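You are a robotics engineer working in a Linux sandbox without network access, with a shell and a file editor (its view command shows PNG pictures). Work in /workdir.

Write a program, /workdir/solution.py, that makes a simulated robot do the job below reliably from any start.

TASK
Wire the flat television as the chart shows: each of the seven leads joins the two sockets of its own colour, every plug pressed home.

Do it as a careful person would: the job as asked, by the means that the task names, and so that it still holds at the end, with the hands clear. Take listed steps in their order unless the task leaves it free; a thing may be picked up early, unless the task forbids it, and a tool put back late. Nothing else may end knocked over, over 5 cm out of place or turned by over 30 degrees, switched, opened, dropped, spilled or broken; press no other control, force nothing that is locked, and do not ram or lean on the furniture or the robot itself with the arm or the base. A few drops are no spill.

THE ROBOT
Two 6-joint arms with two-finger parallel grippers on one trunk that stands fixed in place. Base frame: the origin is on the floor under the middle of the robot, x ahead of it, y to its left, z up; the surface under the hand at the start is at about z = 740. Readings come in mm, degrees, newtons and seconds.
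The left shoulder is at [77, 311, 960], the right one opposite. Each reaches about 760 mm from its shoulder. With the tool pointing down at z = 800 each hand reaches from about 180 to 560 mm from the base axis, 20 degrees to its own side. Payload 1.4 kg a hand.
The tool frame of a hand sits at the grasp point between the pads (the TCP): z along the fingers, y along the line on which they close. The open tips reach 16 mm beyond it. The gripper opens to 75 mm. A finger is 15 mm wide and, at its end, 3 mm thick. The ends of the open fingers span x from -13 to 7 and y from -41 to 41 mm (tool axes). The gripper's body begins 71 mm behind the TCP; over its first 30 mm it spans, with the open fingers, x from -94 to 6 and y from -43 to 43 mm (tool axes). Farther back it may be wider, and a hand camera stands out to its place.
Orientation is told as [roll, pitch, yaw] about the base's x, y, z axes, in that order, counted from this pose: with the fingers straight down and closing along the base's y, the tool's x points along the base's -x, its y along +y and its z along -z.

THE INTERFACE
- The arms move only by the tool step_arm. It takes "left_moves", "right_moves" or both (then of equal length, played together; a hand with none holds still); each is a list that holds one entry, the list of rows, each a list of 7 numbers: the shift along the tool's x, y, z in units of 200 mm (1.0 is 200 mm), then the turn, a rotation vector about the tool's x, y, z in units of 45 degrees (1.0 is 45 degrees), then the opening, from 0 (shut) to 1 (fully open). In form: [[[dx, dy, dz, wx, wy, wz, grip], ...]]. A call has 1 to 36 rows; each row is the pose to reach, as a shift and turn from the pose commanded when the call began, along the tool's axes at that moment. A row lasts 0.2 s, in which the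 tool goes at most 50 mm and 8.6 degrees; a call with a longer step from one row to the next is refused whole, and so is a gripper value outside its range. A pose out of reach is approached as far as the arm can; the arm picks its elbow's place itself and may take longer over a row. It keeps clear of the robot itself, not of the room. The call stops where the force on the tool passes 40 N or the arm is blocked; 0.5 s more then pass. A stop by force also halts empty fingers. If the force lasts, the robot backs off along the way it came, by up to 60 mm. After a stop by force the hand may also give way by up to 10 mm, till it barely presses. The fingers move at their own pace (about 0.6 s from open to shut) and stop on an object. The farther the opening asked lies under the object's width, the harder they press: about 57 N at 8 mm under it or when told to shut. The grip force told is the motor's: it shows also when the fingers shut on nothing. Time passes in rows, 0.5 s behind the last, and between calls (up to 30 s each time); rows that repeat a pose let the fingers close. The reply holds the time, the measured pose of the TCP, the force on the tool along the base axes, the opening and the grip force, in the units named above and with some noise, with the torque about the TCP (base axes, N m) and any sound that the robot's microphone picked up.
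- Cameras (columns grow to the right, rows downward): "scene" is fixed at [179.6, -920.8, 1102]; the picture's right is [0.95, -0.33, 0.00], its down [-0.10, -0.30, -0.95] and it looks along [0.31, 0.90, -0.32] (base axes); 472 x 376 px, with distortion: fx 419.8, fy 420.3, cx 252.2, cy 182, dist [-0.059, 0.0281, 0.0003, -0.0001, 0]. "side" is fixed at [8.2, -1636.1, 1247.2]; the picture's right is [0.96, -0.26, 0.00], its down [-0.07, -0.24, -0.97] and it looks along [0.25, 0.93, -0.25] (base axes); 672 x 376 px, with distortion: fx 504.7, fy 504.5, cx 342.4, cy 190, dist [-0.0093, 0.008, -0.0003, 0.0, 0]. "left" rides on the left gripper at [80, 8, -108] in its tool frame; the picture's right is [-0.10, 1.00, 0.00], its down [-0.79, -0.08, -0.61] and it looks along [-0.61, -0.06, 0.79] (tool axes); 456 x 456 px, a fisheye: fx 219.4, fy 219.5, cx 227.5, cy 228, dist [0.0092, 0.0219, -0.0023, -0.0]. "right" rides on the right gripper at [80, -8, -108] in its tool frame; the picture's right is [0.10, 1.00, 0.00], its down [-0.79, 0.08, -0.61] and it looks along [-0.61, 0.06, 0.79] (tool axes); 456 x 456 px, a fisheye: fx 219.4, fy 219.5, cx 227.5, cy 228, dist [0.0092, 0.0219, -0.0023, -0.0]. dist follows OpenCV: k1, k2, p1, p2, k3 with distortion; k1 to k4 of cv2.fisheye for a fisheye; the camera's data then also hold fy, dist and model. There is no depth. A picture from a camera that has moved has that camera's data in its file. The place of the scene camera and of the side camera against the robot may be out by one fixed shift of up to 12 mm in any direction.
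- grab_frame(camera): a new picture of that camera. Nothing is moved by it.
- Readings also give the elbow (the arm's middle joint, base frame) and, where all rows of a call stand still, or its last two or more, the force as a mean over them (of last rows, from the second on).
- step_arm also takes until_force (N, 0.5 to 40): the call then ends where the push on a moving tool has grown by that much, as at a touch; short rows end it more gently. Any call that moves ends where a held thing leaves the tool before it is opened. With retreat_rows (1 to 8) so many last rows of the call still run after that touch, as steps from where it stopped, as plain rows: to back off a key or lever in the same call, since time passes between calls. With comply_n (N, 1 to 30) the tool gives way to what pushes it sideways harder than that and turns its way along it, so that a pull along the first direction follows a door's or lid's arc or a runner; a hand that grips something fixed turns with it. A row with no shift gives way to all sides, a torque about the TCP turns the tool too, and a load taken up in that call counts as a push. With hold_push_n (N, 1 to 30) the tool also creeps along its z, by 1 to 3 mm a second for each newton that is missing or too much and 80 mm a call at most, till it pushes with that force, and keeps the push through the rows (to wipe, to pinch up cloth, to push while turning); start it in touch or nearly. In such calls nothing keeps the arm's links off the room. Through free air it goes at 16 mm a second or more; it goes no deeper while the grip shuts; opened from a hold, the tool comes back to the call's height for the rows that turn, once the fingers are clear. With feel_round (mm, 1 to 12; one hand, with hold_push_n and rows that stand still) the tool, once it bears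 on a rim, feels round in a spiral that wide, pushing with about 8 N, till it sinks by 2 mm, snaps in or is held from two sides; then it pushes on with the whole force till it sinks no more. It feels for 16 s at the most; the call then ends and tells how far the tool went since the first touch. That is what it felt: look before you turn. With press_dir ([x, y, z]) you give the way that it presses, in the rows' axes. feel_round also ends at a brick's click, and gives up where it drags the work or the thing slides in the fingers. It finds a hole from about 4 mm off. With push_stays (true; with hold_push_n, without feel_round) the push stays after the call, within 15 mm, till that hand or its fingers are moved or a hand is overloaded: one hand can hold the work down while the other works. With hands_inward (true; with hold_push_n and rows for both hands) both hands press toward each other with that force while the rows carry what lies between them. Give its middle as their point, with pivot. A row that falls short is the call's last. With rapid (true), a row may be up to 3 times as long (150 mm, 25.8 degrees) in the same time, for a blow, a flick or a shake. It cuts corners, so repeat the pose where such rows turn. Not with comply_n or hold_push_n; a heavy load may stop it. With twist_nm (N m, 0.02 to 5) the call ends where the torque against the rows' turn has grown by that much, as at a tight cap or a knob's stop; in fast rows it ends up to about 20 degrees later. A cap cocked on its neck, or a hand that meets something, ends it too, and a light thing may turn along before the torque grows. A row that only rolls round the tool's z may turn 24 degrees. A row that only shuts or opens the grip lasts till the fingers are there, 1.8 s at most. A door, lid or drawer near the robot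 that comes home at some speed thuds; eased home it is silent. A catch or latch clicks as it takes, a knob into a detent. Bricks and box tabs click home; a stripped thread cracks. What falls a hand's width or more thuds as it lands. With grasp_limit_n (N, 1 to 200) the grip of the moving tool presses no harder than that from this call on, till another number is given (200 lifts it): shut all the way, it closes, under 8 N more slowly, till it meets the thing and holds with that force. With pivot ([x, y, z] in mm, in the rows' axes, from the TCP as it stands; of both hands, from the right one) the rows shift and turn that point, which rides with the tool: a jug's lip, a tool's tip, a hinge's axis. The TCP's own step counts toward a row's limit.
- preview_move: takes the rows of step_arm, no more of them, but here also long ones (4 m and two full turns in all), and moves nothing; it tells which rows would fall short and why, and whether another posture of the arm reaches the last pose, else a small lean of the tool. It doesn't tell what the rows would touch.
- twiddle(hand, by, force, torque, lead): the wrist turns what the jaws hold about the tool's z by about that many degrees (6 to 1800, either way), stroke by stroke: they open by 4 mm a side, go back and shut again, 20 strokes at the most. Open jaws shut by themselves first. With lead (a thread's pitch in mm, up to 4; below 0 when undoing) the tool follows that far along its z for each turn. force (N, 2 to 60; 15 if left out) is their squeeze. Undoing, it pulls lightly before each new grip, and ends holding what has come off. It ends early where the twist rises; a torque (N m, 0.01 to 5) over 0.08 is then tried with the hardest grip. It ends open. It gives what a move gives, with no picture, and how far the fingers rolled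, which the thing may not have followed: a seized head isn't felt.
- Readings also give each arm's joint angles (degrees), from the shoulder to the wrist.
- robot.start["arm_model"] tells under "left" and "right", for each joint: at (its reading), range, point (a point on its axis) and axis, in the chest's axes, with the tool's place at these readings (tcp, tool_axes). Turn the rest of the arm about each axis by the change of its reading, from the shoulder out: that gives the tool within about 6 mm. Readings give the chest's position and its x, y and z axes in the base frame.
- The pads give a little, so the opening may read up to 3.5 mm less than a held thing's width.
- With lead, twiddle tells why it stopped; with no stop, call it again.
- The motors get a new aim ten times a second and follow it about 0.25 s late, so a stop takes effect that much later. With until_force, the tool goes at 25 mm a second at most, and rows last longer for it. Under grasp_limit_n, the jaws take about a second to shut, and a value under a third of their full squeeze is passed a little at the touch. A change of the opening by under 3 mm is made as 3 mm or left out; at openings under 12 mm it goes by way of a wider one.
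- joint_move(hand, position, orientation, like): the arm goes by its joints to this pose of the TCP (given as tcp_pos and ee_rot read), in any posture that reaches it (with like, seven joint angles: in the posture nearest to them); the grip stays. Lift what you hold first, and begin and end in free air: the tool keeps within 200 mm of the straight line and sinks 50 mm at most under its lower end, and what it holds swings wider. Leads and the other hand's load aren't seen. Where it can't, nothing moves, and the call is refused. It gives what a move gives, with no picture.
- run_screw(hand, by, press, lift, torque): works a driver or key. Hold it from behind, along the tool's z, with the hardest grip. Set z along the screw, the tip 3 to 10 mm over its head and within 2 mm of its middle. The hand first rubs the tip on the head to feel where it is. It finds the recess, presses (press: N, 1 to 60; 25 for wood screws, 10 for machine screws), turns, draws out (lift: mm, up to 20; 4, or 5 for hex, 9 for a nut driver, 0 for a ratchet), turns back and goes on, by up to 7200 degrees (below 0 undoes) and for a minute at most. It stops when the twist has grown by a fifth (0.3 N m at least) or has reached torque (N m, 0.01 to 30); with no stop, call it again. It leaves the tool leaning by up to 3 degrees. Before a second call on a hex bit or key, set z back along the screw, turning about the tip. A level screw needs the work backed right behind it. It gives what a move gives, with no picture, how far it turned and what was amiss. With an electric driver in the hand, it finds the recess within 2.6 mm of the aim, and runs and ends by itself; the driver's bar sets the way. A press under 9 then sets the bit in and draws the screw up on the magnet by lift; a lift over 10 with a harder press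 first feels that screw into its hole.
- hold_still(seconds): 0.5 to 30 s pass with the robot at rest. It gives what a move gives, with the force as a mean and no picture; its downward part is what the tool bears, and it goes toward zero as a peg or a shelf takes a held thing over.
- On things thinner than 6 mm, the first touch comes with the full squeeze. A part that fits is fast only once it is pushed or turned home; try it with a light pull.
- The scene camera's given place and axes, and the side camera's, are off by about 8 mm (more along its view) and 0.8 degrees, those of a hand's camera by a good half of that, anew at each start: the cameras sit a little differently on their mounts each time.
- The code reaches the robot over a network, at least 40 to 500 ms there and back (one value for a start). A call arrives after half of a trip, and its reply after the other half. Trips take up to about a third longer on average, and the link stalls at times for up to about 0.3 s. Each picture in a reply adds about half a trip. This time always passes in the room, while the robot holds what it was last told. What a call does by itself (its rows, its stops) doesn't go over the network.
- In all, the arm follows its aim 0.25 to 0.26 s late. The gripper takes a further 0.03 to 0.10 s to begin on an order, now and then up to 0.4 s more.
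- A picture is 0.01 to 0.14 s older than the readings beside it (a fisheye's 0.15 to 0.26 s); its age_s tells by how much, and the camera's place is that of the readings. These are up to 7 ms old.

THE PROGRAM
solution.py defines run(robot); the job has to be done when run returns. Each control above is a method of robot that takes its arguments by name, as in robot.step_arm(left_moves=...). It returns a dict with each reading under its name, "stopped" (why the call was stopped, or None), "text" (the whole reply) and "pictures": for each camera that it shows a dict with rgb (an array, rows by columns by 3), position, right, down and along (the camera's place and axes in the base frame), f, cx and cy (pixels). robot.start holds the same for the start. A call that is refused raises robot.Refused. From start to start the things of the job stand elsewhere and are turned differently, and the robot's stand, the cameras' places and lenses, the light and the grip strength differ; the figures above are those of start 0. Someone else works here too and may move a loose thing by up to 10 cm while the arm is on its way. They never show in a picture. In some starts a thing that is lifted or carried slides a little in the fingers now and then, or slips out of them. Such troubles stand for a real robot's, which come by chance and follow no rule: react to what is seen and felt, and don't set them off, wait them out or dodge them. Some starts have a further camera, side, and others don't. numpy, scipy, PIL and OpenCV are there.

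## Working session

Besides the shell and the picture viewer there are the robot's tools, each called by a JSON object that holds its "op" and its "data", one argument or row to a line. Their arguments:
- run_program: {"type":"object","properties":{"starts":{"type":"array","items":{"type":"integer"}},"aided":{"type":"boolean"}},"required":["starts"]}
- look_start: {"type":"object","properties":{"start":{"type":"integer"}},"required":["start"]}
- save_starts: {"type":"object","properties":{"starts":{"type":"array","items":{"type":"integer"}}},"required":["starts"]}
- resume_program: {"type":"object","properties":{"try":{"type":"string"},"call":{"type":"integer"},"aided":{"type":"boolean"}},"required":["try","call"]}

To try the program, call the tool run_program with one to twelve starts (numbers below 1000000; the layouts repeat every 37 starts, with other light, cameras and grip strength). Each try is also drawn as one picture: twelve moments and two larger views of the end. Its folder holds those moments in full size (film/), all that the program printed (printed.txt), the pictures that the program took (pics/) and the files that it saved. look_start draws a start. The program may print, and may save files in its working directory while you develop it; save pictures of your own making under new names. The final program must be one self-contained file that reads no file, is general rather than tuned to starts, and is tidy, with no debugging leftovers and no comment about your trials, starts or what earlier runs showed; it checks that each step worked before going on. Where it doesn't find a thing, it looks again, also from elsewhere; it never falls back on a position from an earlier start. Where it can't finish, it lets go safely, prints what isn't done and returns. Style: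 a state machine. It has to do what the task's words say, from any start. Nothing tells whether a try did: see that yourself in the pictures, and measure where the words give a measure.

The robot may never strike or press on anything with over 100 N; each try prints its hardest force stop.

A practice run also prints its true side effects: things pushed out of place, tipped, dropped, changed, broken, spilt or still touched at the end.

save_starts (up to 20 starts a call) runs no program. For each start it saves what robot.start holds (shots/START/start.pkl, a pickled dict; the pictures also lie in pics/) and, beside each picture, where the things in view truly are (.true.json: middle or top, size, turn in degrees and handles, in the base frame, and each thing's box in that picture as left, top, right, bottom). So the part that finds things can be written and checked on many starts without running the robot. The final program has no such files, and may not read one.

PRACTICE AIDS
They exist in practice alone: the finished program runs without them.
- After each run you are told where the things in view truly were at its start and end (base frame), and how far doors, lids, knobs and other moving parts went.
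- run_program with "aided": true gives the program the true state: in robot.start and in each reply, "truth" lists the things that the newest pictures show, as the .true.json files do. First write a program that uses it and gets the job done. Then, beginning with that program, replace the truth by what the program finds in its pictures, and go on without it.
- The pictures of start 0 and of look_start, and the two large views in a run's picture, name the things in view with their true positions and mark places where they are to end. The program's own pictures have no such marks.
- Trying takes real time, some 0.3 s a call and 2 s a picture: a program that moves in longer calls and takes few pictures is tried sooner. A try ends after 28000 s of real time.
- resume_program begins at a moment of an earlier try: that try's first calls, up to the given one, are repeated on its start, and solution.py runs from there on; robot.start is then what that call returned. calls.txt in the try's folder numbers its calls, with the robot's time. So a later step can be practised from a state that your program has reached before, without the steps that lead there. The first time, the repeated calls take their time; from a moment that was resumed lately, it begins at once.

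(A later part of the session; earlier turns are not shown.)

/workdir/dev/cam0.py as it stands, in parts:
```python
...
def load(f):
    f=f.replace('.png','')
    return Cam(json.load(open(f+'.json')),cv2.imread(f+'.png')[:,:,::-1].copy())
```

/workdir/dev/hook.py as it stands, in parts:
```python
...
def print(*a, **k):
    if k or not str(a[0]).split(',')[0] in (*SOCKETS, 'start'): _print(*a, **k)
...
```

```bash
cd /workdir; sed -n 1,290p src/f_job.py
```

```text
# ---------------------------------------------------------------- the job

CABLE_GAP, NARROW_GAP, WIDE_GAP = (0.25, 4.5), (10.5, 13.6), (13.6, 16.8)
TIP_PINCH_GAP = 2.15
BLUR_DEPTH = 4.0
MOST_SETBACKS, SETBACKS_PER_TURN = 24, 8

# Each go at a socket: how far behind and beside the slot's middle the tip lands, and how far the plug leans.
LANDINGS = ((3.2, 2.6, LEAN), (3.2, 2.2, LEAN + 3), (0.7, 2.6, LEAN + 3), (5.5, 2.6, LEAN + 6),
            (3.2, 3.5, LEAN + 6), (-1.0, 2.6, LEAN), (3.2, 1.5, LEAN), (7.0, 2.6, LEAN + 3))


class Job(Cell):
    """The state machine: each state is a method that does one step, checks it, and returns the next state."""

    def __init__(self, robot):
        super().__init__(robot)
        self.order, self.lies, self.wiring, self.seen_tv = [], {}, None, None
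        self.setbacks, self.swaps, self.grudges = Counter(), Counter(), Counter()
        self.failed, self.in_a_row, self.inspections = None, 0, 0

    def run(self):
        state = self.survey
        while state:
            try:
                state, done = state(), state
                if done not in (self.decide, self.recover):
                    self.in_a_row = 0
            except (Setback, self.arms.robot.Refused) as setback:
                print(f"{self.colour or 'start'}, {state.__name__}: {setback}")
                self.setbacks[self.colour] += 1
                self.failed, self.in_a_row = state, self.in_a_row + 1
                state = self.recover if self.setbacks[self.colour] < MOST_SETBACKS + 6 else None
        missing = [colour for colour in SOCKETS if not self.wired(colour)]
        print(f"Not wired: {', '.join(missing)}." if missing else "All seven leads are wired.")

    def wired(self, colour):
        return {(colour, 0), (colour, 1)} <= self.room.seated

    # ---- looking round and deciding

    def survey(self):
        """Calibrate cameras and arms on the television, find the leads, and settle their order."""
        arms, room = self.arms, self.room
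        for hand in HANDS:
            arms.home(hand)
        for hand in HANDS:
            arms.grip(hand, FULL_OPEN)
            for x in (330, 420, 500):
                if arms.calibrate(hand):
                    break
                self.look_at(hand, (x, 480 * SIDE[hand], TABLE_Z), 330)
        sightings = []
        for hand in HANDS:
            side = SIDE[hand]
            for yaw, pitch, distance, aside in ((0, 5, 360, 0), (-45, 20, 270, 0), (15, 0, 250, 70), (-90, 25, 230, -50),
                                                (-85, 45, 190, 0)):
                known = any(seen[0] == hand for seen in sightings)
                view = self.look_at(hand, put(room.tv, [(0, aside * side, 0)])[0], distance, yaw * side, pitch)
                tv, found = find_tv(view, room.tv, 15 if known else 80)
                if found > 0.6:
                    sightings.append((hand, arms.joints(hand) - arms.offset[hand], inv(view.tool) @ tv))
                    offsets, room.tv = fit_offsets(sightings, tv)
                    arms.correct(offsets)
        if min(sum(seen[0] == hand for seen in sightings) for hand in HANDS) < 3:
            raise Setback("the television was not seen well enough")
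        scores = dict.fromkeys(SOCKETS, 0.45)
        for x in (330, 520):
            middle = place(room.tv)[1]
            self.travel({hand: self.viewpoint(hand, (x, middle + 340 * SIDE[hand], TABLE_Z), 360) for hand in HANDS})
            for view in [arms.look(hand) for hand in HANDS]:
                for colour in (colour for colour in SOCKETS if scores[colour] < 0.9):
                    path, score = find_lead(view, colour, room.on_table)
                    if score > scores[colour]:
                        scores[colour], self.lies[colour] = score, path.mean(0)
        self.order = plan_order(room, {colour: self.picker(colour) for colour in SOCKETS})
        return self.decide

    def nearer(self, point):
        return "left" if point[1] > place(self.room.tv)[1] else "right"

    def picker(self, colour):
        return self.nearer(self.lies[colour]) if colour in self.lies else None

    def decide(self):
        """Choose the lead, the way to wire it and the next step, from what is seated and what is held."""
        if any(not hold.stub for hold in self.holds.values()):
            return self.seat if len(self.holds) == 2 or self.anchors() else self.hand_over
        if not self.holds:
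            waiting = [colour for colour in self.order if not self.wired(colour) and self.setbacks[colour] < MOST_SETBACKS]
            if not waiting:
                self.colour = None
                return self.inspect
            colour = min(waiting, key=lambda colour: self.setbacks[colour] // SETBACKS_PER_TURN)
            self.colour, self.in_a_row = colour, self.in_a_row * (colour == self.colour)
        choices = [(cost + effort + self.grudges[first.name] + self.grudges[second.name], step, (first, second))
                   for cost, first, second in wirings(self.room, self.colour) for effort, step in self.steps(first, second)]
        _, step, self.wiring = min(choices, key=lambda choice: choice[0])
        return step

    def steps(self, first, second):
        """The steps that lead on to this wiring, each with the effort that is still to come."""
        swap, hold = 0.3 + 0.15 * self.swaps[self.colour], self.holds.get(OTHER[first.hand])
        if first.key in self.room.seated:
            if hold:
                return [(hold.awkwardness(second.hold), self.take_stub)]
            return [] if self.holds else [(0, self.unplug)]
        if not self.holds:
            return [(swap * hand_overs(self.picker(self.colour), first, second), self.fetch)]
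        if not hold:
            return [(swap, self.hand_over)]
        berth, step = (first, self.take_stub) if first.steep else (second, self.take_hanging)
        return [(hold.awkwardness(berth.hold), step), (2 * swap, self.hand_over)]

    def berth(self):
        return self.wiring[self.wiring[0].key in self.room.seated]

    # ---- fetching a lead

    def locate(self):
        """Find the lead at hand; returns the hand on that side, its view, the lead's course, and the ground under it."""
        room, colour, best = self.room, self.colour, (0.0,)
        beside = [flat_ground(np.array([x, place(room.tv)[1] + side * y, 0]))
                  for y in (300, 480) for x in (320, 520) for side in (1, -1)]
        spots = [*beside, *put(room.tv, [(0, 90, 0), (0, -90, 0)])]
        if colour in self.lies:
            spots = sorted([self.lies[colour], *spots], key=lambda spot: norm(spot - self.lies[colour]))
        alike = put(room.tv, [(*xy, 0) for name, pair in SOCKETS.items() if HUES.get(name) == HUES.get(colour) for xy in pair])

        def anywhere(points):
            free = norm(points[..., None, :] - alike).min(-1) > 17
            return free & (room.on_table(points) | (room.off_tv(points) < 40))

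        for count, spot in enumerate(spots):
            hand = self.nearer(spot)
            self.arms.opening[hand] = FULL_OPEN
            view = self.look_at(hand, room.ground(spot), 320)
            searches = [(room.on_table, flat_ground)] + [(anywhere, room.ground)] * bool(room.off_tv(spot) < 20)
            for allowed, ground in searches:
                path, score = find_lead(view, colour, allowed, ground)
                best = max(best, (score, hand, view, path, ground), key=lambda found: found[0])
            if best[0] > max(0.74 - 0.04 * count, 0.5):
                break
        if best[0] < 0.35:
            raise Setback("the lead was not found")
        self.lies[colour] = best[3].mean(0)
        return best[1:]

    def plan_pick(self, hand, view, path):
        """The best grip on a lying cable near the plug at the start of its course: cost, tool pose and hold."""
        room, (first, second) = self.room, self.wiring
        step, flip, pitch = (a.ravel() for a in np.meshgrid(np.arange(5, 10), (0, 180), np.arange(-24, 37, 6.0)))
        yaw = heading(path[step + 1] - path[step - 1]) + flip
        corner = np.clip(pitch / 2, -5, 5)[:, None] * X + 15.5 * Z
        tool = shift(path[step] - 4 * Z) @ attitude(yaw, pitch) @ shift(-corner)
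        holds = [Hold.on_cable(90, 90 + p - f, s * TRACE_STEP) for s, f, p in zip(step, flip, pitch)]
        wanted = (first if first.steep else second).hold
        swaps = np.array([1 if hand == first.hand else 2 * (hold.awkwardness(wanted) > 0.5) for hold in holds])
        posture = Posture.at(hand, tool, 20)
        footprint = put(shift(path[step]) @ turn(Z, yaw), [(x, y, 0) for x in (-9, -3, 3, 9) for y in range(-15, 16, 3)])
        beside_tv = (room.clearance(posture.balls, False) - RADII).min(-1)
        beside_sockets = posture.distance(put(room.tv, [(*xy, -5) for pair in SOCKETS.values() for xy in pair]), 11)
        cost = (room.strain(posture, 12, FINGERS) + room.strain(Posture.at(hand, shift(0, 0, 60) @ tool, 20))
                + 3 * lack(np.where(room.off_tv(path[step]) < 0, beside_sockets, beside_tv), 6)
                + 1.5 * np.tanh(clutter(view, self.colour, footprint).sum(-1) / 2) + 0.3 * swaps
                + np.square(pitch / 40) + np.square((step * TRACE_STEP - STUB) / 35)
                + 0.1 * self.in_a_row * RANDOM.normal(size=len(step)))
        best = np.argmin(cost)
        return cost[best], tool[best], holds[best], path

    def fetch(self):
        """Pinch the lead's cable just behind a plug and lift it."""
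        arms = self.arms
        hand, view, whole, ground = self.locate()
        picks = [(*self.plan_pick(hand, view, path), hand) for path in (whole, whole[::-1]) for hand in HANDS]
        cost, tool, hold, whole, hand = min(picks, key=lambda pick: pick[0])
        if cost > 6:
            raise Setback("the lead lies out of reach")
        arms.opening[hand] = 20
        self.travel({hand: shift(0, 0, 70) @ tool, OTHER[hand]: PARK[OTHER[hand]]})
        away = arms.run_up(hand, tool, shift(0, 0, 20) @ tool)
        arms.close_in(hand, shift(0, 0, 35) @ tool, away)
        view = arms.look(hand)
        path, score = find_lead(view, self.colour, lambda points: norm(points - whole[0]) < 28, ground, False)
        if score < 0.4:
            raise Setback("the lead is no longer there")
        _, tool, hold, _ = self.plan_pick(hand, view, path)
        arms.close_in(hand, shift(0, 0, 3) @ tool, away)
        arms.push(hand, (shift(0, 0, -1) @ tool, place(tool), -7 * Z, 3))
        arms.grip(hand, 0)
        arms.glide(hand, shift(0, 0, 5) @ tool, shift(0, 0, 25) @ tool, step=12)
        if not CABLE_GAP[0] < arms.gap(hand) < (TIP_PINCH_GAP if self.in_a_row < 2 else CABLE_GAP[1]):
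            arms.glide(hand, shift(0, 0, 6) @ tool)
            arms.grip(hand, 20)
            raise Setback("the cable is not well between the fingers")
        self.holds[hand] = hold
        over = (whole[-1] - whole[0]) * [0.55, 0.55, 0] + 230 * Z

        def lifted(x):
            return shift(x[:, :3] + over + place(tool)) @ attitude(heading(-tool[:3, 0]), x[:, 3])

        def cost(x):
            return self.room.strain(Posture.at(hand, lifted(x), 2)) + np.square(x / [200, 200, 60, 150]).sum(-1)

        x, _ = optimise(cost, np.zeros(4), np.array([50, 50, 15, 20.0]), 100)
        self.travel({hand: lifted(x[None])[0]}, load=False)
        self.measure_stub(hand)
        return self.decide

    def measure_stub(self, hand):
        """Look at the plug next to the fingers that hold the cable; returns its pose."""
        hold = self.holds[hand]
        plug = self.arms.tool(hand) @ hold.plug
        if hold.tilt > 0:
            view, droop = self.arms.look(hand), np.cross(plug[:3, 2], -Z)
            prior = shift(6 * np.cross(droop, plug[:3, 2])) @ frame((turn(droop, 15) @ plug)[:3, :3], place(plug))
            seen, found = find_plug(view, self.colour, prior, (9, 9, 6, 12, 12, 50))
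            if found <= 0.4:
                seen, found = find_plug(view, self.colour, prior, (16, 16, 12, 25, 25, 50))
            if found > 0.4:
                plug, local = seen, inv(view.tool) @ seen
                self.holds[hand] = Hold.on_cable(Hold(local).roll, hold.tilt, norm(place(local) - CABLE_POINT))
                self.holds[hand].seen = local
        return plug

    # ---- from hand to hand

    def spot(self, hand, plug, *spreads):
        """The plug's pose in a new picture, sought as widely as the first spread that finds it."""
        view = self.arms.look(hand)
        for spread in spreads:
            seen, found = find_plug(view, self.colour, plug, spread)
            if found > 0.4:
                return seen
        raise Setback("the plug is not where it should be")

    def meet(self, holder, wanted, hanging):
        """Bring the hands together till the free one is just short of its grip; returns the plug's pose."""
        arms, hand, seen = self.arms, OTHER[holder], None
        arms.opening[hand] = TAKE_GAP
        for _ in range(5):
            cost, tool, plug, goal = (self.plan_hanging if hanging else self.plan_stub)(holder, wanted, seen)
            if cost > 4:
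                break
            self.travel({holder: tool, hand: goal @ shift(0, 0, -70)})
            arms.robot.hold_still(seconds=1.5)
            if hanging:
                plug = self.spot(hand, plug, (18, 18, 18, 14, 14, 60), (30, 30, 30, 25, 25, 60))
            else:
                plug = self.measure_stub(holder)
            goal = shift(place(plug) - place(goal @ wanted.plug)) @ goal @ shift(0, 0, -40)
            if Posture.at(hand, goal, TAKE_GAP).crowding(self.posture(holder), True) < 1 < inverse(hand, goal)[1]:
                arms.glide(hand, goal)
                near, wide = (9, 9, 6, 6, 6, 20), (9, 9, 6, 12, 12, 60)
                plug = self.spot(hand, plug, wide if hanging or self.in_a_row else near, (16, 16, 14, 18, 18, 60))
            reach, goal = self.grasp_pose(hand, wanted, plug, hanging)
            if reach < cost + 1 and norm(untwist(inv(arms.tool(hand)) @ goal)[3:]) < 40:
                return plug
            seen = inv(arms.tool(holder)) @ plug
        raise Setback("the hands cannot meet at the plug")

    def grasp_pose(self, hand, wanted, plug, hanging):
        holder = OTHER[hand]
        costs, poses = self.meeting(holder, self.arms.tool(holder)[None], plug[None], wanted, range(-24, 25, 4), hanging)
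        return costs[0], poses[0]

    def take(self, hand, wanted, hanging):
        """Steer the open fingers to a grip on, or just behind, a plug that the other hand offers, and shut them."""
        arms = self.arms
        plug = self.meet(OTHER[hand], wanted, hanging)
        goal = self.grasp_pose(hand, wanted, plug, hanging)[1]
        tolerance, rest = np.array([4, 5, 2.5] if wanted.stub else [2, 3, 2]), place(plug)
        for back in (30, 14, 0, 0, 0, 0):
            better = self.grasp_pose(hand, wanted, plug, hanging)[1]
            if back and norm(untwist(inv(goal) @ better)[3:]) < 30:
                goal = better
            if back or norm(place(plug) - rest) < 9:
                rest = place(plug)
            elif hanging:
                # The gripper's body has met the cable; laid flatter, it stands back from it.
                goal = goal @ turn(Y, -3)
            goal = shift(rest - place(goal @ wanted.plug)) @ goal
            if inverse(hand, goal)[1] < 2:
                raise Setback("the plug is out of reach")
            arms.close_in(hand, goal @ shift(0, 0, -back), arms.run_up(hand, goal, goal @ shift(0, 0, -16)))
            # From close by, the camera sees the plug square on, which hardly shows its tilt.
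            tilts = (6, 0.7 + back / 10)[::1 if wanted.wide else -1]
            plug = self.spot(hand, plug, (6, 6, 5, *tilts, 12 + back / 2), (12, 12, 9, 9, 9, 30))
            local = inv(arms.tool(hand)) @ plug
            miss = norm((place(local) - place(wanted.plug)) / tolerance)
```

```bash
cd /workdir; sed -n 290,540p src/f_job.py; cat src/z_run.py; cat dev/x2.py dev/hook.py
```

```text
            miss = norm((place(local) - place(wanted.plug)) / tolerance)
            if not back and miss < 1.2:
                break
        if miss > 3.5:
            raise Setback("the plug gives way to the fingers")
        arms.grip(hand, 0)
        low, high = CABLE_GAP if wanted.stub else WIDE_GAP if wanted.wide else NARROW_GAP
        if low < arms.gap(hand) < high:
            if wanted.stub:
                self.holds[hand] = Hold.on_cable(Hold(local).roll)
                return
            self.holds[hand] = Hold(local)
            if self.measure_grasp(hand, arms.look(hand), wanted, 1.0):
                return
        self.let_go(hand, TAKE_GAP)
        raise Setback("the grip did not close well")

    def measure_grasp(self, hand, view, wanted, doubt):
        """Find how the plug sits in the fingers; returns whether it can be seated like that.

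        Its distance from the camera and its tilt show poorly, so they only change as far as they are in doubt.
        """
        hold, tilt = self.holds[hand], doubt ** 2 / 3
        spread = (doubt, 0.5, 2, 0.7, tilt, 0.7) if wanted.wide else (0.5, doubt, 2, tilt, 0.7, 0.7)
        prior = shift(place(hold.plug) * [1, 0, 1]) @ turn(Y, hold.tilt) @ turn(Z, 0 if wanted.wide else 90)
        plug, found = find_plug(view, self.colour, view.tool @ prior, spread)
        if doubt < 1 and (found < 0.3 or norm(place(plug) - place(view.tool @ prior)) > 2):
            return self.measure_grasp(hand, view, wanted, 3.0)
        if found < 0.25:
            return False
        self.holds[hand] = hold = Hold(inv(view.tool) @ plug)
        error = place(inv(wanted.plug) @ hold.plug)
        slack = 0 if doubt == 1 else 3
        return -4 - slack < error[2] < 6 + slack and norm(error[:2]) < 7 + slack and abs(hold.tilt - wanted.tilt) < 13 + 2 * slack

    def let_go(self, hand, opening):
        """Open a hand and draw it back."""
        self.holds.pop(hand, None)
        self.arms.grip(hand, opening)
        tool = self.arms.tool(hand)
        self.arms.glide(hand, tool @ shift(0, 0, -20), tool @ shift(0, 0, -45), step=15)

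    def hand_over(self):
        """The free hand pinches the cable above the hanging plug; a hand that only held the cable lets go."""
        (holder, hold), = self.holds.items()
        first, second = self.wiring
        self.take(OTHER[holder], Hold.on_cable((first if first.steep and hold.stub else second).hold.roll), True)
        self.swaps[self.colour] += 1
        if hold.stub:
            self.let_go(holder, 24)
        self.measure_stub(OTHER[holder])
        return self.decide

    def take_hanging(self):
        """The inserter takes the plug that hangs from the helper."""
        berth = self.berth()
        self.take(berth.hand, berth.hold, True)
        return self.decide

    def take_stub(self):
        """The inserter takes the plug next to the helper's fingers, and the helper lets go."""
        berth = self.berth()
        self.take(berth.hand, berth.hold, False)
        self.let_go(OTHER[berth.hand], 10)
        return self.decide

    # ---- seating a plug

    def track(self, hand):
        """Take a picture close to the television, and find the television in it anew."""
        view = self.arms.look(hand)
        tv, found = view.fit(TV_SHARP.outline, self.seen_tv, self.seen_tv, [10, 10, 10, 3, 3, 3], (6, 4, 3, 2, 2, 1.5))
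        if found < 0.5:
            tv, found = max((tv, found), track_tv(view, self.room.tv, 5, 1.2), key=lambda fit: fit[1])
        if found < 0.35:
            raise Setback("the sockets cannot be made out")
        self.seen_tv = tv
        return view

    def sight(self, berth):
        """Look at the held plug and its socket; returns the tip's place at the mouth.

        How far off the tip is, is the least certain; so also the height at which it shows over the slot's middle.
        """
        view = self.track(berth.hand)
        if not self.measure_grasp(berth.hand, view, berth.hold, 0.05):
            raise Setback("the plug has shifted in the fingers")
        tip = put(view.tool @ self.holds[berth.hand].plug, [PLUG_TIP * Z])[0]
        # Blur makes the plug look smaller, and so farther off against the sockets, than it is.
        self.seen_tv = shift(BLUR_DEPTH * unit(tip - view.eye)) @ self.seen_tv
        tip, eye = put(inv(berth.mouth(self.seen_tv)), [tip, view.eye])
        return tip, tip[2] - tip[0] * (tip - eye)[2] / (tip - eye)[0]

    def tool_for(self, berth, tip, lean=0.0, side=0.0):
        return berth.plug(self.seen_tv, tip, lean, side) @ inv(self.holds[berth.hand].plug)

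    def bear(self, berth, *stages):
        """Press the tip through stages, each (place at the mouth, leans, force, rows)."""
        mouth = berth.mouth(self.seen_tv)
        self.arms.push(berth.hand, *((self.tool_for(berth, np.array(tip, float), *leans), put(mouth, [tip])[0],
                                      mouth[:3, :3] @ force, rows) for tip, leans, force, rows in stages))

    def land(self, berth, aim, leans):
        """Set the leaning plug's tip down on a point of the socket's mouth."""
        tool = self.tool_for(berth, aim, *leans)
        away = self.arms.run_up(berth.hand, tool, shift(0, 0, 10) @ tool)
        for _ in range(4):
            self.arms.close_in(berth.hand, self.tool_for(berth, aim + 7 * Z, *leans), away)
            if norm((self.sight(berth)[0] - aim - 7 * Z) / [3, 2.2, 3]) < 1:
                break
        self.arms.close_in(berth.hand, self.tool_for(berth, aim, *leans), away)

    def enter(self, berth, aim, leans):
        """Slide the tongue's low corner into a corner of the slot and stand the plug up; returns whether it is in."""
        side = np.sign(leans[1])
        across, along = ((8, 3 * side), (3, 8 * side)) if berth.hold.wide else ((3, 7 * side), (9, 2 * side))
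        halfway = aim * ([0, 1, 0] if berth.hold.wide else [1, 0, 0])
        self.bear(berth, (aim, leans, (1, side, -6), 2), (halfway, leans, (*across, -8), 5),
                  (-1.5 * Z, leans, (*along, -10), 5), (-1.5 * Z, leans, (*along, -10), 1),
                  (-3 * Z, (0, 0), (0.6 * along[0], 0.5 * along[1], -13), 7))
        tip, height = self.sight(berth)
        return abs(tip[1]) < 1.6 and abs(tip[0]) < 5.5 and height < 0.8

    def press(self, berth):
        """Push the entered plug, rocking it a little, till it snaps; returns whether it is home."""
        home = (SEAT_HEIGHT - PLUG_TIP) * Z
        for force, leans in ((22, (0, 0)), (27, (-4, 0)), (27, (4, 2)), (31, (0, -3)), (35, (0, 0))):
            if not self.arms.latched:
                self.bear(berth, (home, leans, (1.5, 0, -force), 4))
        self.bear(berth, (home, (0, 0), (0, 0, -4), 3), (home, (0, 0), (0, 0, -1), 1))
        tip, height = self.sight(berth)
        return abs(tip[1]) < 2 and abs(tip[0]) < 8 and height < (-3.5 if self.arms.latched else -6.2)

    def seat(self):
        """Bring the held plug to its socket and press it home."""
        arms, berth = self.arms, self.berth()
        hand, helper = berth.hand, OTHER[berth.hand]
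        self.seen_tv, arms.latched = self.room.tv, False
        sides = sorted((SIDE_LEAN, -SIDE_LEAN), key=lambda side: self.room.strain(
            Posture.at(hand, self.tool_for(berth, 3 * Z, LEAN, side), 22), 10, FINGERS) - 1e-4 * side * berth.yaw)
        self.travel({hand: self.tool_for(berth, 35 * Z, LEAN, sides[0]),
                     helper: self.plan_escort(berth) if helper in self.holds else PARK[helper]})
        self.sight(berth)
        for count, (back, aside, lean) in enumerate(LANDINGS):
            side = sides[count % 3 == 2]
            aim = np.array([-back, -aside * np.sign(side), 0.5])
            self.land(berth, aim, (lean, side))
            if (self.enter(berth, aim, (lean, side)) or arms.latched) and self.press(berth):
                self.room.seated.add(berth.key)
                self.let_go(hand, 26)
                return self.decide
            tool = arms.tool(hand)
            arms.glide(hand, tool, shift(0, 0, 12) @ tool, shift(0, 0, 24) @ tool, step=10)
        raise Setback("the plug does not go in")

    # ---- setbacks and the end

    def unplug(self):
        """Pull the lead's seated plug out again, as the way to get hold of its loose end."""
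        arms, berth = self.arms, self.wiring[0]
        hand, self.seen_tv = berth.hand, self.room.tv
        arms.opening[hand] = 32
        tool = berth.seated(self.seen_tv) @ inv(berth.hold.plug)
        self.travel({hand: tool @ shift(0, 0, -55), OTHER[hand]: PARK[OTHER[hand]]})
        away = arms.run_up(hand, tool, tool @ shift(0, 0, -16))
        for back in (28, 10, 0):
            self.track(hand)
            tool = berth.seated(self.seen_tv) @ inv(berth.hold.plug) @ shift(-2, 0, 3.5)
            arms.close_in(hand, tool @ shift(0, 0, -back), away)
        arms.grip(hand, 0)
        low, high = WIDE_GAP if berth.hold.wide else NARROW_GAP
        if low < arms.gap(hand) < high:
            tool = arms.tool(hand)
            for force in (16, 20, 24, 28, 32, 36):
                arms.push(hand, (tool, place(tool @ berth.hold.plug), force * Z, 3))
                if place(arms.tool(hand))[2] > place(tool)[2] + 25:
                    break
            arms.glide(hand, shift(0, 0, 60) @ tool)
            if place(arms.tool(hand))[2] > place(tool)[2] + 40 and low < arms.gap(hand):
                self.room.seated.discard(berth.key)
                self.holds[hand] = berth.hold
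                self.measure_grasp(hand, arms.look(hand), berth.hold, 3.0)
                return self.decide
            arms.glide(hand, tool)
        self.let_go(hand, 32)
        raise Setback("the plug does not come out")

    def lay_down(self):
        """Put the held lead down on the table, on the side of the hand that holds it."""
        hand = max(self.holds, key=lambda hand: self.holds[hand].stub)
        if OTHER[hand] in self.holds:
            self.let_go(OTHER[hand], 26)
        y = place(self.room.tv)[1] + 290 * SIDE[hand]
        self.travel({hand: shift(500, y, 1010) @ attitude(0, 30), OTHER[hand]: PARK[OTHER[hand]]})
        self.arms.glide(hand, *(shift(x, y, z) @ attitude(0, pitch)
                                for x, z, pitch in ((470, 910, 20), (400, 830, 10), (320, 765, 0))))
        self.let_go(hand, 26)
        self.lies[self.colour] = np.array([410, y, TABLE_Z])
        return self.decide

    def recover(self):
        """Take stock of what is still held and step back; the longer a step fails, the further back it starts again."""
        arms, failed = self.arms, self.failed
        if not self.order:
            return self.survey if self.in_a_row < 4 else self.finish
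        for hand in HANDS:
            tool = arms.tool(hand)
            if hand in self.holds and arms.gap(hand) < CABLE_GAP[0]:
                del self.holds[hand]
                self.lies[self.colour] = self.room.ground(place(tool))
            if failed == self.seat and arms.latched and hand in self.holds and not self.holds[hand].stub:
                self.room.seated.add(self.berth().key)
                self.let_go(hand, 26)
                return self.decide
            if hand not in self.holds and arms.opening[hand] < 20:
                arms.grip(hand, 26)
            if self.room.clearance(place(tool)) < 45:
                arms.glide(hand, shift(0, 0, 25) @ tool, shift(0, 0, 70) @ tool)
            elif hand not in self.holds and failed not in (self.fetch, self.recover):
                arms.glide(hand, tool @ shift(0, 0, -45))
        if failed in (self.take_hanging, self.take_stub, self.seat, self.unplug):
            self.grudges[(self.wiring[0] if failed == self.unplug else self.berth()).name] += 0.25
        stuck = self.in_a_row >= 4 or self.setbacks[self.colour] >= MOST_SETBACKS
        for hand, hold in list(self.holds.items()):
            if not hold.stub and (failed == self.seat and self.in_a_row >= 2 or arms.gap(hand) < NARROW_GAP[0]):
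                if len(self.holds) == 2 or self.anchors():
                    self.let_go(hand, TAKE_GAP)
                else:
                    stuck = True
        if stuck and self.holds:
            if not self.anchors():
                return self.lay_down
            self.let_go(next(iter(self.holds)), 26)
        return self.decide

    def inspect(self):
        """Look over all sockets once more."""
        for hand in HANDS:
            self.arms.opening[hand] = FULL_OPEN
            self.seen_tv = self.room.tv
            self.look_at(hand, put(self.room.tv, [(0, 80 * SIDE[hand], 0)])[0], 260)
        return self.finish

    def finish(self):
        self.travel(PARK)
        return None




def run(robot):
    Job(robot).run()
_po = plan_order
def plan_order(room, nearer):
    k = int(abs(room.tv[0, 3]) / 9) + int(abs(room.tv[1, 3]) / 9); names = list(SOCKETS); pick = {names[(k + 2 * i) % 7] for i in range(3)}
    p = _po(room, nearer); log(p, J[0].arms.offset); return [c for c in p if c in pick]
def run(robot):
    CAP[0] = 330
    devrun(robot, lambda j: j.run())


# ---- development hooks
import pickle, time, traceback
np.set_printoptions(precision=1, suppress=True, linewidth=200)
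LOGF = open('log.txt', 'w'); LOOKS = []; J = [None]; NCALL = [0]; CAP = [99999]; WALL = Counter()
def log(*a):
    t = J[0].arms.reading['time_s'] if J[0] else 0
    print(f'{t:6.1f} #{NCALL[0]}', *a, file=LOGF, flush=True)
class Proxy:
    def __init__(s, r): s.r = r; s.start = r.start; s.Refused = r.Refused; s.truth = r.start.get('truth')
    def __getattr__(s, n):
        def f(**k):
            if NCALL[0] >= CAP[0]: raise KeyError('cap')
            t0 = time.time(); rep = getattr(s.r, n)(**k); NCALL[0] += 1; WALL[n] += time.time() - t0; WALL['n' + n] += 1
            if rep.get('truth'): s.truth = rep['truth']
            odd = [l for l in rep['text'].split('\n') if l and not l.startswith(('time_s', 'left_', 'right_', 'chest', 'stops so far', 'left joints allow', 'right joints allow', 'head pan'))]
            if odd and n != 'grab_frame': log('   TEXT', n, odd)
            return rep
        return f
_look = Arms.look
def look(s, h):
    v = _look(s, h); p = dict(s.picture); p['rgb'] = None
    v.rec = dict(n=NCALL[0], h=h, pic=p, tool=v.tool, mount=s.mount[h], gap=v.gap, bal=s.balance[h], fits=[], truth=s.robot.truth, state=STATE[0], colour=J[0].colour, tv=J[0].room.tv)
    LOOKS.append(v.rec); return v
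Arms.look = look
_fp = find_plug
def find_plug(view, colour, prior, spread):
    pose, f = _fp(view, colour, prior, spread); view.rec['fits'].append(('plug', colour, prior, np.array(spread), pose, f))
    T = [np.array(t['centre']) for t in view.rec['truth'] or [] if t['name'] == colour + ' plug']
    c = put(pose, [(0, 0, 3.5)])[0]
    log('   plug', view.rec['h'][0], f'{f:.2f}', 'in tool', place(inv(view.tool) @ pose), round(Hold(inv(view.tool) @ pose).tilt), round(Hold(inv(view.tool) @ pose).roll), 'd', untwist(inv(prior) @ pose), 'err', min((c - t for t in T), key=norm) if T else '')
    return pose, f
_fl = find_lead
def find_lead(view, colour, *a, **k):
    p, sc = _fl(view, colour, *a, **k); view.rec['fits'].append(('lead', colour, p, sc))
    if sc > .3: log('   lead', colour, round(sc, 2), p[0], p[-1])
    return p, sc
_ft = find_tv
def find_tv(view, *a):
    p, f = _ft(view, *a); view.rec['fits'].append(('tv', p, f)); log('   tv', round(f, 2), untwist(p)); return p, f
_op = optimise
def optimise(cost, centre, *a):
    t = time.process_time(); x, c = _op(cost, centre, *a)
    if c > .15 or len(x) in (5, 6): log('   opt', len(x), round(c, 2), x if len(x) < 7 else '', round(time.process_time() - t, 1))
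    return x, c
STATE = ['']
def wrap(cls, name, after=None, state=False):
    f = getattr(cls, name)
    def g(s, *a, **k):
        if state: STATE[0] = name; log(name.upper(), s.colour, [b.name for b in s.wiring or ()] if name != 'recover' else '', {h: (round(v.stub), round(v.tilt), round(v.roll)) for h, v in s.holds.items()})
        try: r = f(s, *a, **k)
        except Setback as e:
            if state: log('SETBACK', e)
            raise
        if after: after(s, r, *a)
        return r
    g.__name__ = name; setattr(cls, name, g)
for n in ('survey', 'fetch', 'hand_over', 'take_hanging', 'take_stub', 'seat', 'unplug', 'lay_down', 'recover', 'finish', 'inspect'):
    if hasattr(Job, n): wrap(Job, n, state=True)
def true_plug(j, near):
    T = [t for t in j.arms.robot.truth or [] if t['name'] == j.colour + ' plug']
    return min(T, key=lambda t: norm(np.array(t['centre']) - near)) if T else None
def _sight(s, r, b):
    LOOKS[-1]['fits'].append(('tv', s.seen_tv, 1)); LOOKS[-1]['berth'] = (b.hand, b.colour, b.index, b.yaw, b.hold.tilt)
    pl = s.arms.tool(b.hand) @ s.holds[b.hand].plug
    p = inv(b.mouth(s.seen_tv)) @ pl @ inv(inv(b.mouth(s.seen_tv)) @ frame(b.seated(s.seen_tv)[:3, :3]))
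    t = true_plug(s, place(pl))
    log('  tip', r[0], 'h %.1f' % r[1], 'rot', untwist(p)[3:], *(('true', b.mouth(s.seen_tv)[:3, :3].T @ (t['centre'] + 13.5 * pl[:3, 2] - place(b.mouth(s.seen_tv))), t['yaw'], t['tilt']) if t else ()))
wrap(Job, 'sight', _sight)
wrap(Job, 'press', lambda s, r, b: log(' PRESS', b.key, b.yaw, r, s.arms.latched))
wrap(Job, 'enter', lambda s, r, b, aim, leans: log(' ENTER', b.name, aim, leans, r))
wrap(Arms, 'grip', lambda s, r, h, o: log('  grip', h, o, 'gap', s.gap(h), 'z', place(s.tool(h))))
wrap(Arms, 'push', lambda s, r, h, *st: log('  push', st[-1][2], 'F', np.array(s.reading[h + '_force'])))
def devrun(robot, main):
    t = time.process_time(); J[0] = Job(Proxy(robot))
    try: main(J[0])
    except Exception as e: print(repr(e)[:150]); log(traceback.format_exc())
    pickle.dump(LOOKS, open('L.pkl', 'wb'))
    print('seated', len(J[0].room.seated), 'cpu', round(time.process_time() - t)); log('WALL', {k: round(v) for k, v in WALL.items()})
_print = print
def print(*a, **k):
    if k or not str(a[0]).split(',')[0] in (*SOCKETS, 'start'): _print(*a, **k)
LAYOUTS = {0: [('blu', 357, 267), ('blu', 600, 248), ('bro', 500, -335), ('bro', 706, -254), ('ora', 306, 286), ('ora', 524, 391), ('red', 470, -473), ('red', 712, -388), ('yel', 410, 295), ('yel', 666, 287)], 1: [('blu', 308, 380), ('blu', 533, 285), ('bro', 353, -213), ('bro', 565, -275), ('ora', 354, 487), ('ora', 595, 489), ('red', 315, -370), ('red', 570, -340), ('yel', 194, 406), ('yel', 450, 393)], 2: [('blu', 271, 285), ('blu', 514, 280), ('bro', 195, -192), ('bro', 387, -302), ('ora', 304, 448), ('ora', 534, 521), ('red', 299, -326), ('red', 546, -392), ('yel', 200, 376), ('yel', 455, 357)], 3: [('blu', 180, 354), ('blu', 423, 362), ('bro', 206, -185), ('bro', 423, -224), ('ora',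 198, 542), ('ora', 440, 535), ('red', 380, -278), ('red', 636, -276), ('yel', 210, 389), ('yel', 466, 374)], 4: [('blu', 384, 263), ('blu', 627, 252), ('bro', 384, -377), ('bro', 604, -354), ('ora', 297, 327), ('ora', 518, 424), ('red', 472, -375), ('red', 728, -390), ('yel', 380, 311), ('yel', 637, 297)], 5: [('blu', 202, 419), ('blu', 440, 364), ('bro', 307, -204), ('bro', 524, -246), ('ora', 201, 559), ('ora', 439, 517), ('red', 192, -275), ('red', 446, -244), ('yel', 306, 376), ('yel', 560, 370)], 6: [('blu', 231, 300), ('blu', 474, 318), ('bro', 389, -269), ('bro', 572, -145), ('ora', 201, 378), ('ora', 425, 468), ('red', 300, -302), ('red', 536, -399), ('yel', 298, 335), ('yel', 551, 376)], 7: [('blu', 256, 404), ('blu', 497, 367), ('bro', 309, -254), ('bro', 528, -283), ('ora', 401, 548), ('ora', 641, 518), ('red', 241, -363), ('red', 496, -333), ('yel', 227, 456), ('yel', 480, 414)], 8: [('blu', 275, 352), ('blu', 518, 356), ('bro', 281, -154), ('bro', 469, -271), ('ora', 391, 533), ('ora', 629, 491), ('red', 339, -317), ('red', 589, -264), ('yel', 342, 315), ('yel', 583, 402)], 9: [('blu', 332, 345), ('blu', 573, 311), ('bro', 526, -340), ('bro', 712, -221), ('ora', 329, 491), ('ora', 570, 465), ('red', 372, -355), ('red', 627, -383), ('yel', 337, 389), ('yel', 592, 359)], 10: [('blu', 414, 292), ('blu', 657, 276), ('bro', 296, -233), ('bro', 509, -287), ('ora', 480, 440), ('ora', 719, 406), ('red', 377, -330), ('red', 629, -283), ('yel', 281, 304), ('yel', 535, 335)], 11: [('blu', 393, 267), ('blu', 636, 271), ('bro', 461, -334), ('bro', 674, -274), ('ora', 448, 325), ('ora', 688, 292), ('red', 429, -430), ('red', 663, -326), ('yel', 293, 312), ('yel', 536, 234)], 12: [('blu', 435, 329), ('blu', 653, 427), ('bro', 429, -265), ('bro', 650, -257), ('ora', 281, 400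), ('ora', 521, 427), ('red', 340, -361), ('red', 596, -367), ('yel', 409, 400), ('yel', 653, 322)], 13: [('blu', 302, 396), ('blu', 544, 368), ('bro', 296, -231), ('bro', 514, -193), ('ora', 398, 607), ('ora', 609, 489), ('red', 444, -226), ('red', 671, -343), ('yel', 422, 421), ('yel', 678, 420)], 14: [('blu', 285, 349), ('blu', 528, 340), ('bro', 266, -243), ('bro', 486, -221), ('ora', 405, 438), ('ora', 645, 438), ('red', 405, -327), ('red', 657, -370), ('yel', 396, 358), ('yel', 541, 525)], 15: [('blu', 458, 318), ('blu', 697, 270), ('bro', 383, -230), ('bro', 581, -322), ('ora', 405, 431), ('ora', 644, 464), ('red', 405, -310), ('red', 659, -339), ('yel', 524, 370), ('yel', 766, 285)], 16: [('blu', 190, 387), ('blu', 433, 401), ('bro', 243, -229), ('bro', 462, -203), ('ora', 219, 618), ('ora', 443, 526), ('red', 382, -272), ('red', 637, -289), ('yel', 367, 428), ('yel', 604, 527)], 17: [('blu', 404, 246), ('blu', 647, 239), ('bro', 306, -314), ('bro', 520, -370), ('ora', 305, 344), ('ora', 544, 315), ('red', 396, -350), ('red', 644, -411), ('yel', 424, 295), ('yel', 658, 193)], 18: [('blu', 368, 380), ('blu', 611, 364), ('bro', 281, -149), ('bro', 493, -158), ('ora', 193, 547), ('ora', 434, 533), ('red', 327, -268), ('red', 572, -340), ('yel', 204, 389), ('yel', 447, 472)], 19: [('blu', 339, 286), ('blu', 581, 314), ('bro', 448, -288), ('bro', 668, -269), ('ora', 324, 432), ('ora', 559, 488), ('red', 320, -308), ('red', 576, -287), ('yel', 338, 341), ('yel', 576, 436)]}
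def layout(robot):
    mine = {(t['name'][:3], int(t['centre'][0]), int(t['centre'][1])) for t in robot.start.get('truth') or []}
    return max(LAYOUTS, key=lambda k: len(mine & set(LAYOUTS[k])))
```

```bash
cd /workdir; grep -n "^[A-Z_, ]* = \|^def \|^class \|    def " src/b_see.py | cut -c1-220; sed -n '/^def find_plug/,/^def /p' src/b_see.py; ls runs | tail -15; ls runs/024_0 | head
```

```text
3:HUES = {"red": 2, "orange": 23, "brown": 23, "yellow": 47, "green": 135, "blue": 221}
4:HUE_WIDTH = {"red": 7, "orange": 7, "brown": 8, "yellow": 8, "green": 24, "blue": 14}
5:CUES = (*HUES, "white", "dark", "none")
6:GRAINS = 12
7:TABLE_TINT = np.array([0.93, 1.0, 0.975])
10:FINGER = np.array([(-40.6, 1.85, -23.7), (-20.6, 0.4, -1.7), (-6.6, 0.2, 14.3), (5.9, -0.1, 14.3), (5.9, 2.7, 14.3),
12:RANDOM = np.random.default_rng(0)
15:def sample(image, uv, channel=None):
27:def ramp(x, low, high):
31:def colour_cues(rgb):
43:class View:
46:    def __init__(self, picture, tool, mount, gap, balance):
54:    def project(self, points):
61:    def ray(self, uv):
70:    def cues(self):
74:    def grain(self):
83:    def free(self):
92:    def sees(self, uv):
95:    def find_edges(self, uv, normal, cue, reach):
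112:    def fit(self, outline, pose, prior, spread, reaches=(5, 3, 2, 2, 1.5)):
140:    def rate(self, probes, poses, edge_weight=1.0):
159:    def search(self, probes, prior, spread, about=None, count=2500, edge_weight=1.0):
174:def finger_outline(gap, side, root=False):
179:def along_line(corners, step):
189:def calibrate_mount(view, nominal):
205:class Boxes:
208:    def __init__(self, boxes, step):
228:    def hidden(self, points, eye):
236:    def outline(self, view, pose, masked=True):
255:    def probes(self, view, pose, depth, most=160, masked=False):
270:SOCKETS = {"yellow": ((-89.3, -177.6), (29.0, -154.6)), "green": ((-89.1, -21.4), (-31.1, -124.5)),
274:SOCKET_TOP = 779.5
275:BOARDS = [((13, -100, -13), (127, 152, 0), "green"), ((29, 115, -13), (135, 123, 0), "yellow"),
277:HOUSINGS = [((*xy, -5.8), (18.7, 18.8, 11.6), colour) for colour, pair in SOCKETS.items() for xy in pair]
278:SLOTS = [((*xy, 0), (6.6, 12.6, 0), "dark") for pair in SOCKETS.values() for xy in pair]
279:TV_COARSE, TV_FINE = Boxes(BOARDS, 8), Boxes(HOUSINGS, 4)
280:TV_WHOLE = Boxes(BOARDS + HOUSINGS, 6)
281:TV_SHARP = Boxes(HOUSINGS + SLOTS, 3)
284:def tv_guess(x, y, yaw):
288:def find_tv(view, guess, slack):
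295:def track_tv(view, prior, slack, tilt):
304:PLUG_TIP, PLUG_BACK, SEAT_HEIGHT = 17.0, 10.0, 10.0
305:PLUG_BOXES = (((0, 0, 13.5), (6.1, 12.1, 7.1)), ((0, 0, 0), (12.9, 16, 20)))
306:PLUG_RODS = ((2.85, -10, -14.4), (1.6, -14.4, -24))
307:PLUGS = {colour: Boxes([(*PLUG_BOXES[0], "none"), (*PLUG_BOXES[1], colour if colour in HUES else "none")], 1.8)
309:PLUG_SKETCH = Boxes([(*box, "dark") for box in (*PLUG_BOXES, ((0, 0, -18), (3, 3, 16)))], 3.5)
310:OPPONENT = unit(np.array([(1, 1, 1), (1, -1, 0), (1, 1, -2.0)]))
313:def roll_between(a, b):
318:def plug_faces(eye):
329:class PlugPatch:
332:    def __init__(self, view, colour, pose):
347:    def blur(self, flat, width=1.05):
351:    def draw(self, poses):
363:    def improve(self, pose, prior, spread):
410:def spaced(spread, step, most=np.inf):
415:class PlugScan:
417:    INSIDE, RIM = np.array([(x, y, z) for x in (-4, 4) for y in (-5, 5) for z in (-7, -2, 2, 7)], float), 150
419:    def __init__(self, view, colour):
427:    def rate(self, pose, slides=np.zeros((1, 2), int)):
438:    def search(self, prior, spread):
454:def find_plug(view, colour, prior, spread):
480:def fit_offsets(sightings, tv):
482:    def residuals(x):
493:LEAD_LENGTH = {"brown": 221, "orange": 242, "blue": 243, "white": 245, "green": 243, "red": 256, "yellow": 256}
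494:TRACE_STEP = 7.0
497:def level(angle):
503:def colour_at(view, colour, points):
508:def plug_likeness(view, colour, points):
521:def cable_likeness(view, colour, points, across):
535:def flat_ground(points):
539:def trace_cable(view, colour, plug, whole, ground):
563:def find_lead(view, colour, allowed, ground=flat_ground, whole=True):
586:def clutter(view, colour, points):
def find_plug(view, colour, prior, spread):
    """A plug's pose near a prior (spread: along and about the plug's axes), and how well it fits (0 to 1)."""
    model, spread, pose = PLUGS[colour], np.array(spread, float), prior
    scan = PlugScan(view, colour) if spread[:3].max() > 3 else None
    if scan:
        pose = scan.search(prior, spread)
    patch, guesses = PlugPatch(view, colour, pose), [pose]
    pose = pose @ turn(Z, roll_between(pose, prior))
    depths = (-8, 0, 8) if spread[:3].max() > 8 else (-4, 0, 4)
    for roll in np.arange(-90, 90, 18.0):
        for depth in depths if abs(roll) < 2.5 * spread[5] else ():
            start = shift(depth * unit(place(pose) - view.eye)) @ pose @ turn(Z, roll)
            guess, _ = view.fit(model.outline, start, prior @ turn(Z, roll), np.minimum(spread, 12), (4, 3, 2, 1.5))
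            if all(norm(untwist(inv(other) @ guess) / np.repeat([1.5, 5], 3)) > 1 for other in guesses):
                guesses.append(guess)
    for keep, steps in ((4, 1), (2, 3), (1, 3), (1, 4)):
        ranked = []
        for guess in guesses:
            for _ in range(steps):
                guess, mismatch = patch.improve(guess, prior, spread)
            ranked.append((mismatch, guess))
        guesses = [guess for _, guess in sorted(ranked, key=lambda entry: entry[0])[:keep]]
    found = view.fit(model.outline, guesses[0], guesses[0], np.full(6, 0.05), (1.5,))[1]
    return guesses[0], (found + scan.rate(guesses[0])[0]) / 2 if scan else found


def fit_offsets(sightings, tv):
023_start2
023_start6
023_start9
024_start0
024_start1
024_start10
024_start11
024_start12
024_start13
024_start14
024_start3
024_start4
024_start5
024_start7
024_start8ls: cannot access 'runs/024_0': No such file or directory
```

View /workdir/start0/pics/000_scene.png

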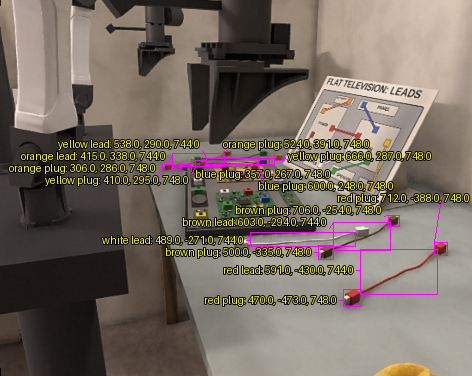

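```bash
cd /workdir; sed -n 268,282p src/b_see.py; cat dev/tp.py | head -30; cat build.sh; python -c "
import pickle; T=pickle.load(open('dev/tvs.pkl','rb')); print(type(T), len(T)); print(T if len(str(T))<1500 else list(T.items())[:2] if isinstance(T,dict) else T[:2])"; head -c 600 dev/lib.py
```

```text
# The television's frame lies in the plane of the sockets' tops; each slot is long along its y.
SOCKETS = {"yellow": ((-89.3, -177.6), (29.0, -154.6)), "green": ((-89.1, -21.4), (-31.1, -124.5)),
           "white": ((-89.0, 45.9), (-31.0, -47.4)), "blue": ((54.2, -94.6), (113.6, -4.5)),
           "red": ((24.2, -44.5), (24.4, 75.9)), "orange": ((69.7, 156.2), (115.7, 60.7)),
           "brown": ((-12.6, 151.2), (-88.8, 179.3))}
SOCKET_TOP = 779.5
BOARDS = [((13, -100, -13), (127, 152, 0), "green"), ((29, 115, -13), (135, 123, 0), "yellow"),
          ((116, -64, -13), (32, 148, 0), "green"), ((-88.5, -160, -13), (29, 70, 0), "green")]
HOUSINGS = [((*xy, -5.8), (18.7, 18.8, 11.6), colour) for colour, pair in SOCKETS.items() for xy in pair]
SLOTS = [((*xy, 0), (6.6, 12.6, 0), "dark") for pair in SOCKETS.values() for xy in pair]
TV_COARSE, TV_FINE = Boxes(BOARDS, 8), Boxes(HOUSINGS, 4)
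TV_WHOLE = Boxes(BOARDS + HOUSINGS, 6)
TV_SHARP = Boxes(HOUSINGS + SLOTS, 3)

from u import *
import types
class FA:
    def __init__(s): s.t={}
    def tool(s,h): return s.t[h]
c=Cell.__new__(Cell); c.room=Room(); c.arms=FA(); c.colour='blue'
rng=np.random.default_rng(1); out=[]
for i in range(30):
    h=HANDS[i%2]; c.room.tv=tv_guess(rng.uniform(305,490),rng.uniform(-28,155),0)
    kind=i%3
    c.holds={h:Hold.on_cable(rng.uniform(-90,90),90 if i%5 else -90) if i%7 else Hold.on_plug(False,51)}
    w=Hold.on_cable(90) if kind==0 else Hold.on_plug(kind==1,51)
    c.arms.t[h]=np.eye(4); t0=time.process_time()
    cost,tool,plug,pose=c.plan_hanging(h,w,None); c.arms.t[h]=tool
    bend=np.degrees(np.arccos(-c.holds[h].outlet(tool)[1][2]))
    ax=level(rng.uniform(0,360))*rng.uniform(0,38)
    p=shift(rng.normal(size=3)*[12,12,15]+10*Z+place(plug))@turn(ax)@frame(plug[:3,:3])@turn(Z,rng.uniform(-90,90))
    c0,_=c.meeting(h,tool[None],p[None],w,range(-24,25,4),True)
    c2,tool2,plug2,pose2=c.plan_hanging(h,w,inv(tool)@p)
    print(i,kind,round(c.holds[h].tilt),f'{cost:.2f} bend {bend:.0f}',place(tool).round(),f'tilt {norm(ax):.0f} now {c0[0]:.2f} replan {c2:.2f} t {time.process_time()-t0:.1f}')
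#!/bin/bash
cd /workdir; cat src/[a-w]_*.py > dev/lib.py
if [ -z "$1" ]; then cat dev/lib.py src/z_run.py > solution.py; else cat dev/lib.py dev/hook.py $1 > solution.py; fi
python -m py_compile solution.py; python -m pyflakes solution.py 2>/dev/null | head
<class 'dict'> 20
{0: (np.float64(447.0), np.float64(-19.0), -10), 1: (np.float64(306.0), np.float64(53.0), 2), 2: (np.float64(414.0), np.float64(23.0), 2), 3: (np.float64(396.0), np.float64(101.0), -3), 4: (np.float64(417.0), np.float64(-1.0), -8), 5: (np.float64(399.0), np.float64(107.0), -1), 6: (np.float64(357.0), np.float64(38.0), 10), 7: (np.float64(402.0), np.float64(128.0), 4), 8: (np.float64(489.0), np.float64(50.0), 1), 9: (np.float64(489.0), np.float64(77.0), -5), 10: (np.float64(444.0), np.float64(26.0), -6), 11: (np.float64(474.0), np.float64(-28.0), -14), 12: (np.float64(468.0), np.float64(89.0), 7), 13: (np.float64(426.0), np.float64(137.0), 1), 14: (np.float64(399.0), np.float64(98.0), 2), 15: (np.float64(474.0), np.float64(26.0), 2), 16: (np.float64(399.0), np.float64(89.0), 10), 17: (np.float64(438.0), np.float64(-13.0), -2), 18: (np.float64(345.0), np.float64(155.0), 2), 19: (np.float64(402.0), np.float64(26.0), -3)}
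"""Wire the flat television: seven leads, each between the two sockets of its colour.

One hand (the helper) lifts a lead by its cable.  The other (the inserter) takes the
hanging plug and seats it, then takes the second plug from the helper and seats that.
Lengths are in mm, angles in degrees, forces in N; poses are 4x4 matrices.
"""
from collections import Counter
from functools import cached_property
from itertools import product

import cv2
import numpy as np
from scipy import ndimage
from scipy.optimize import least_squares
from scipy.spatial.transform import Rotation

HANDS = ("left", "r
```

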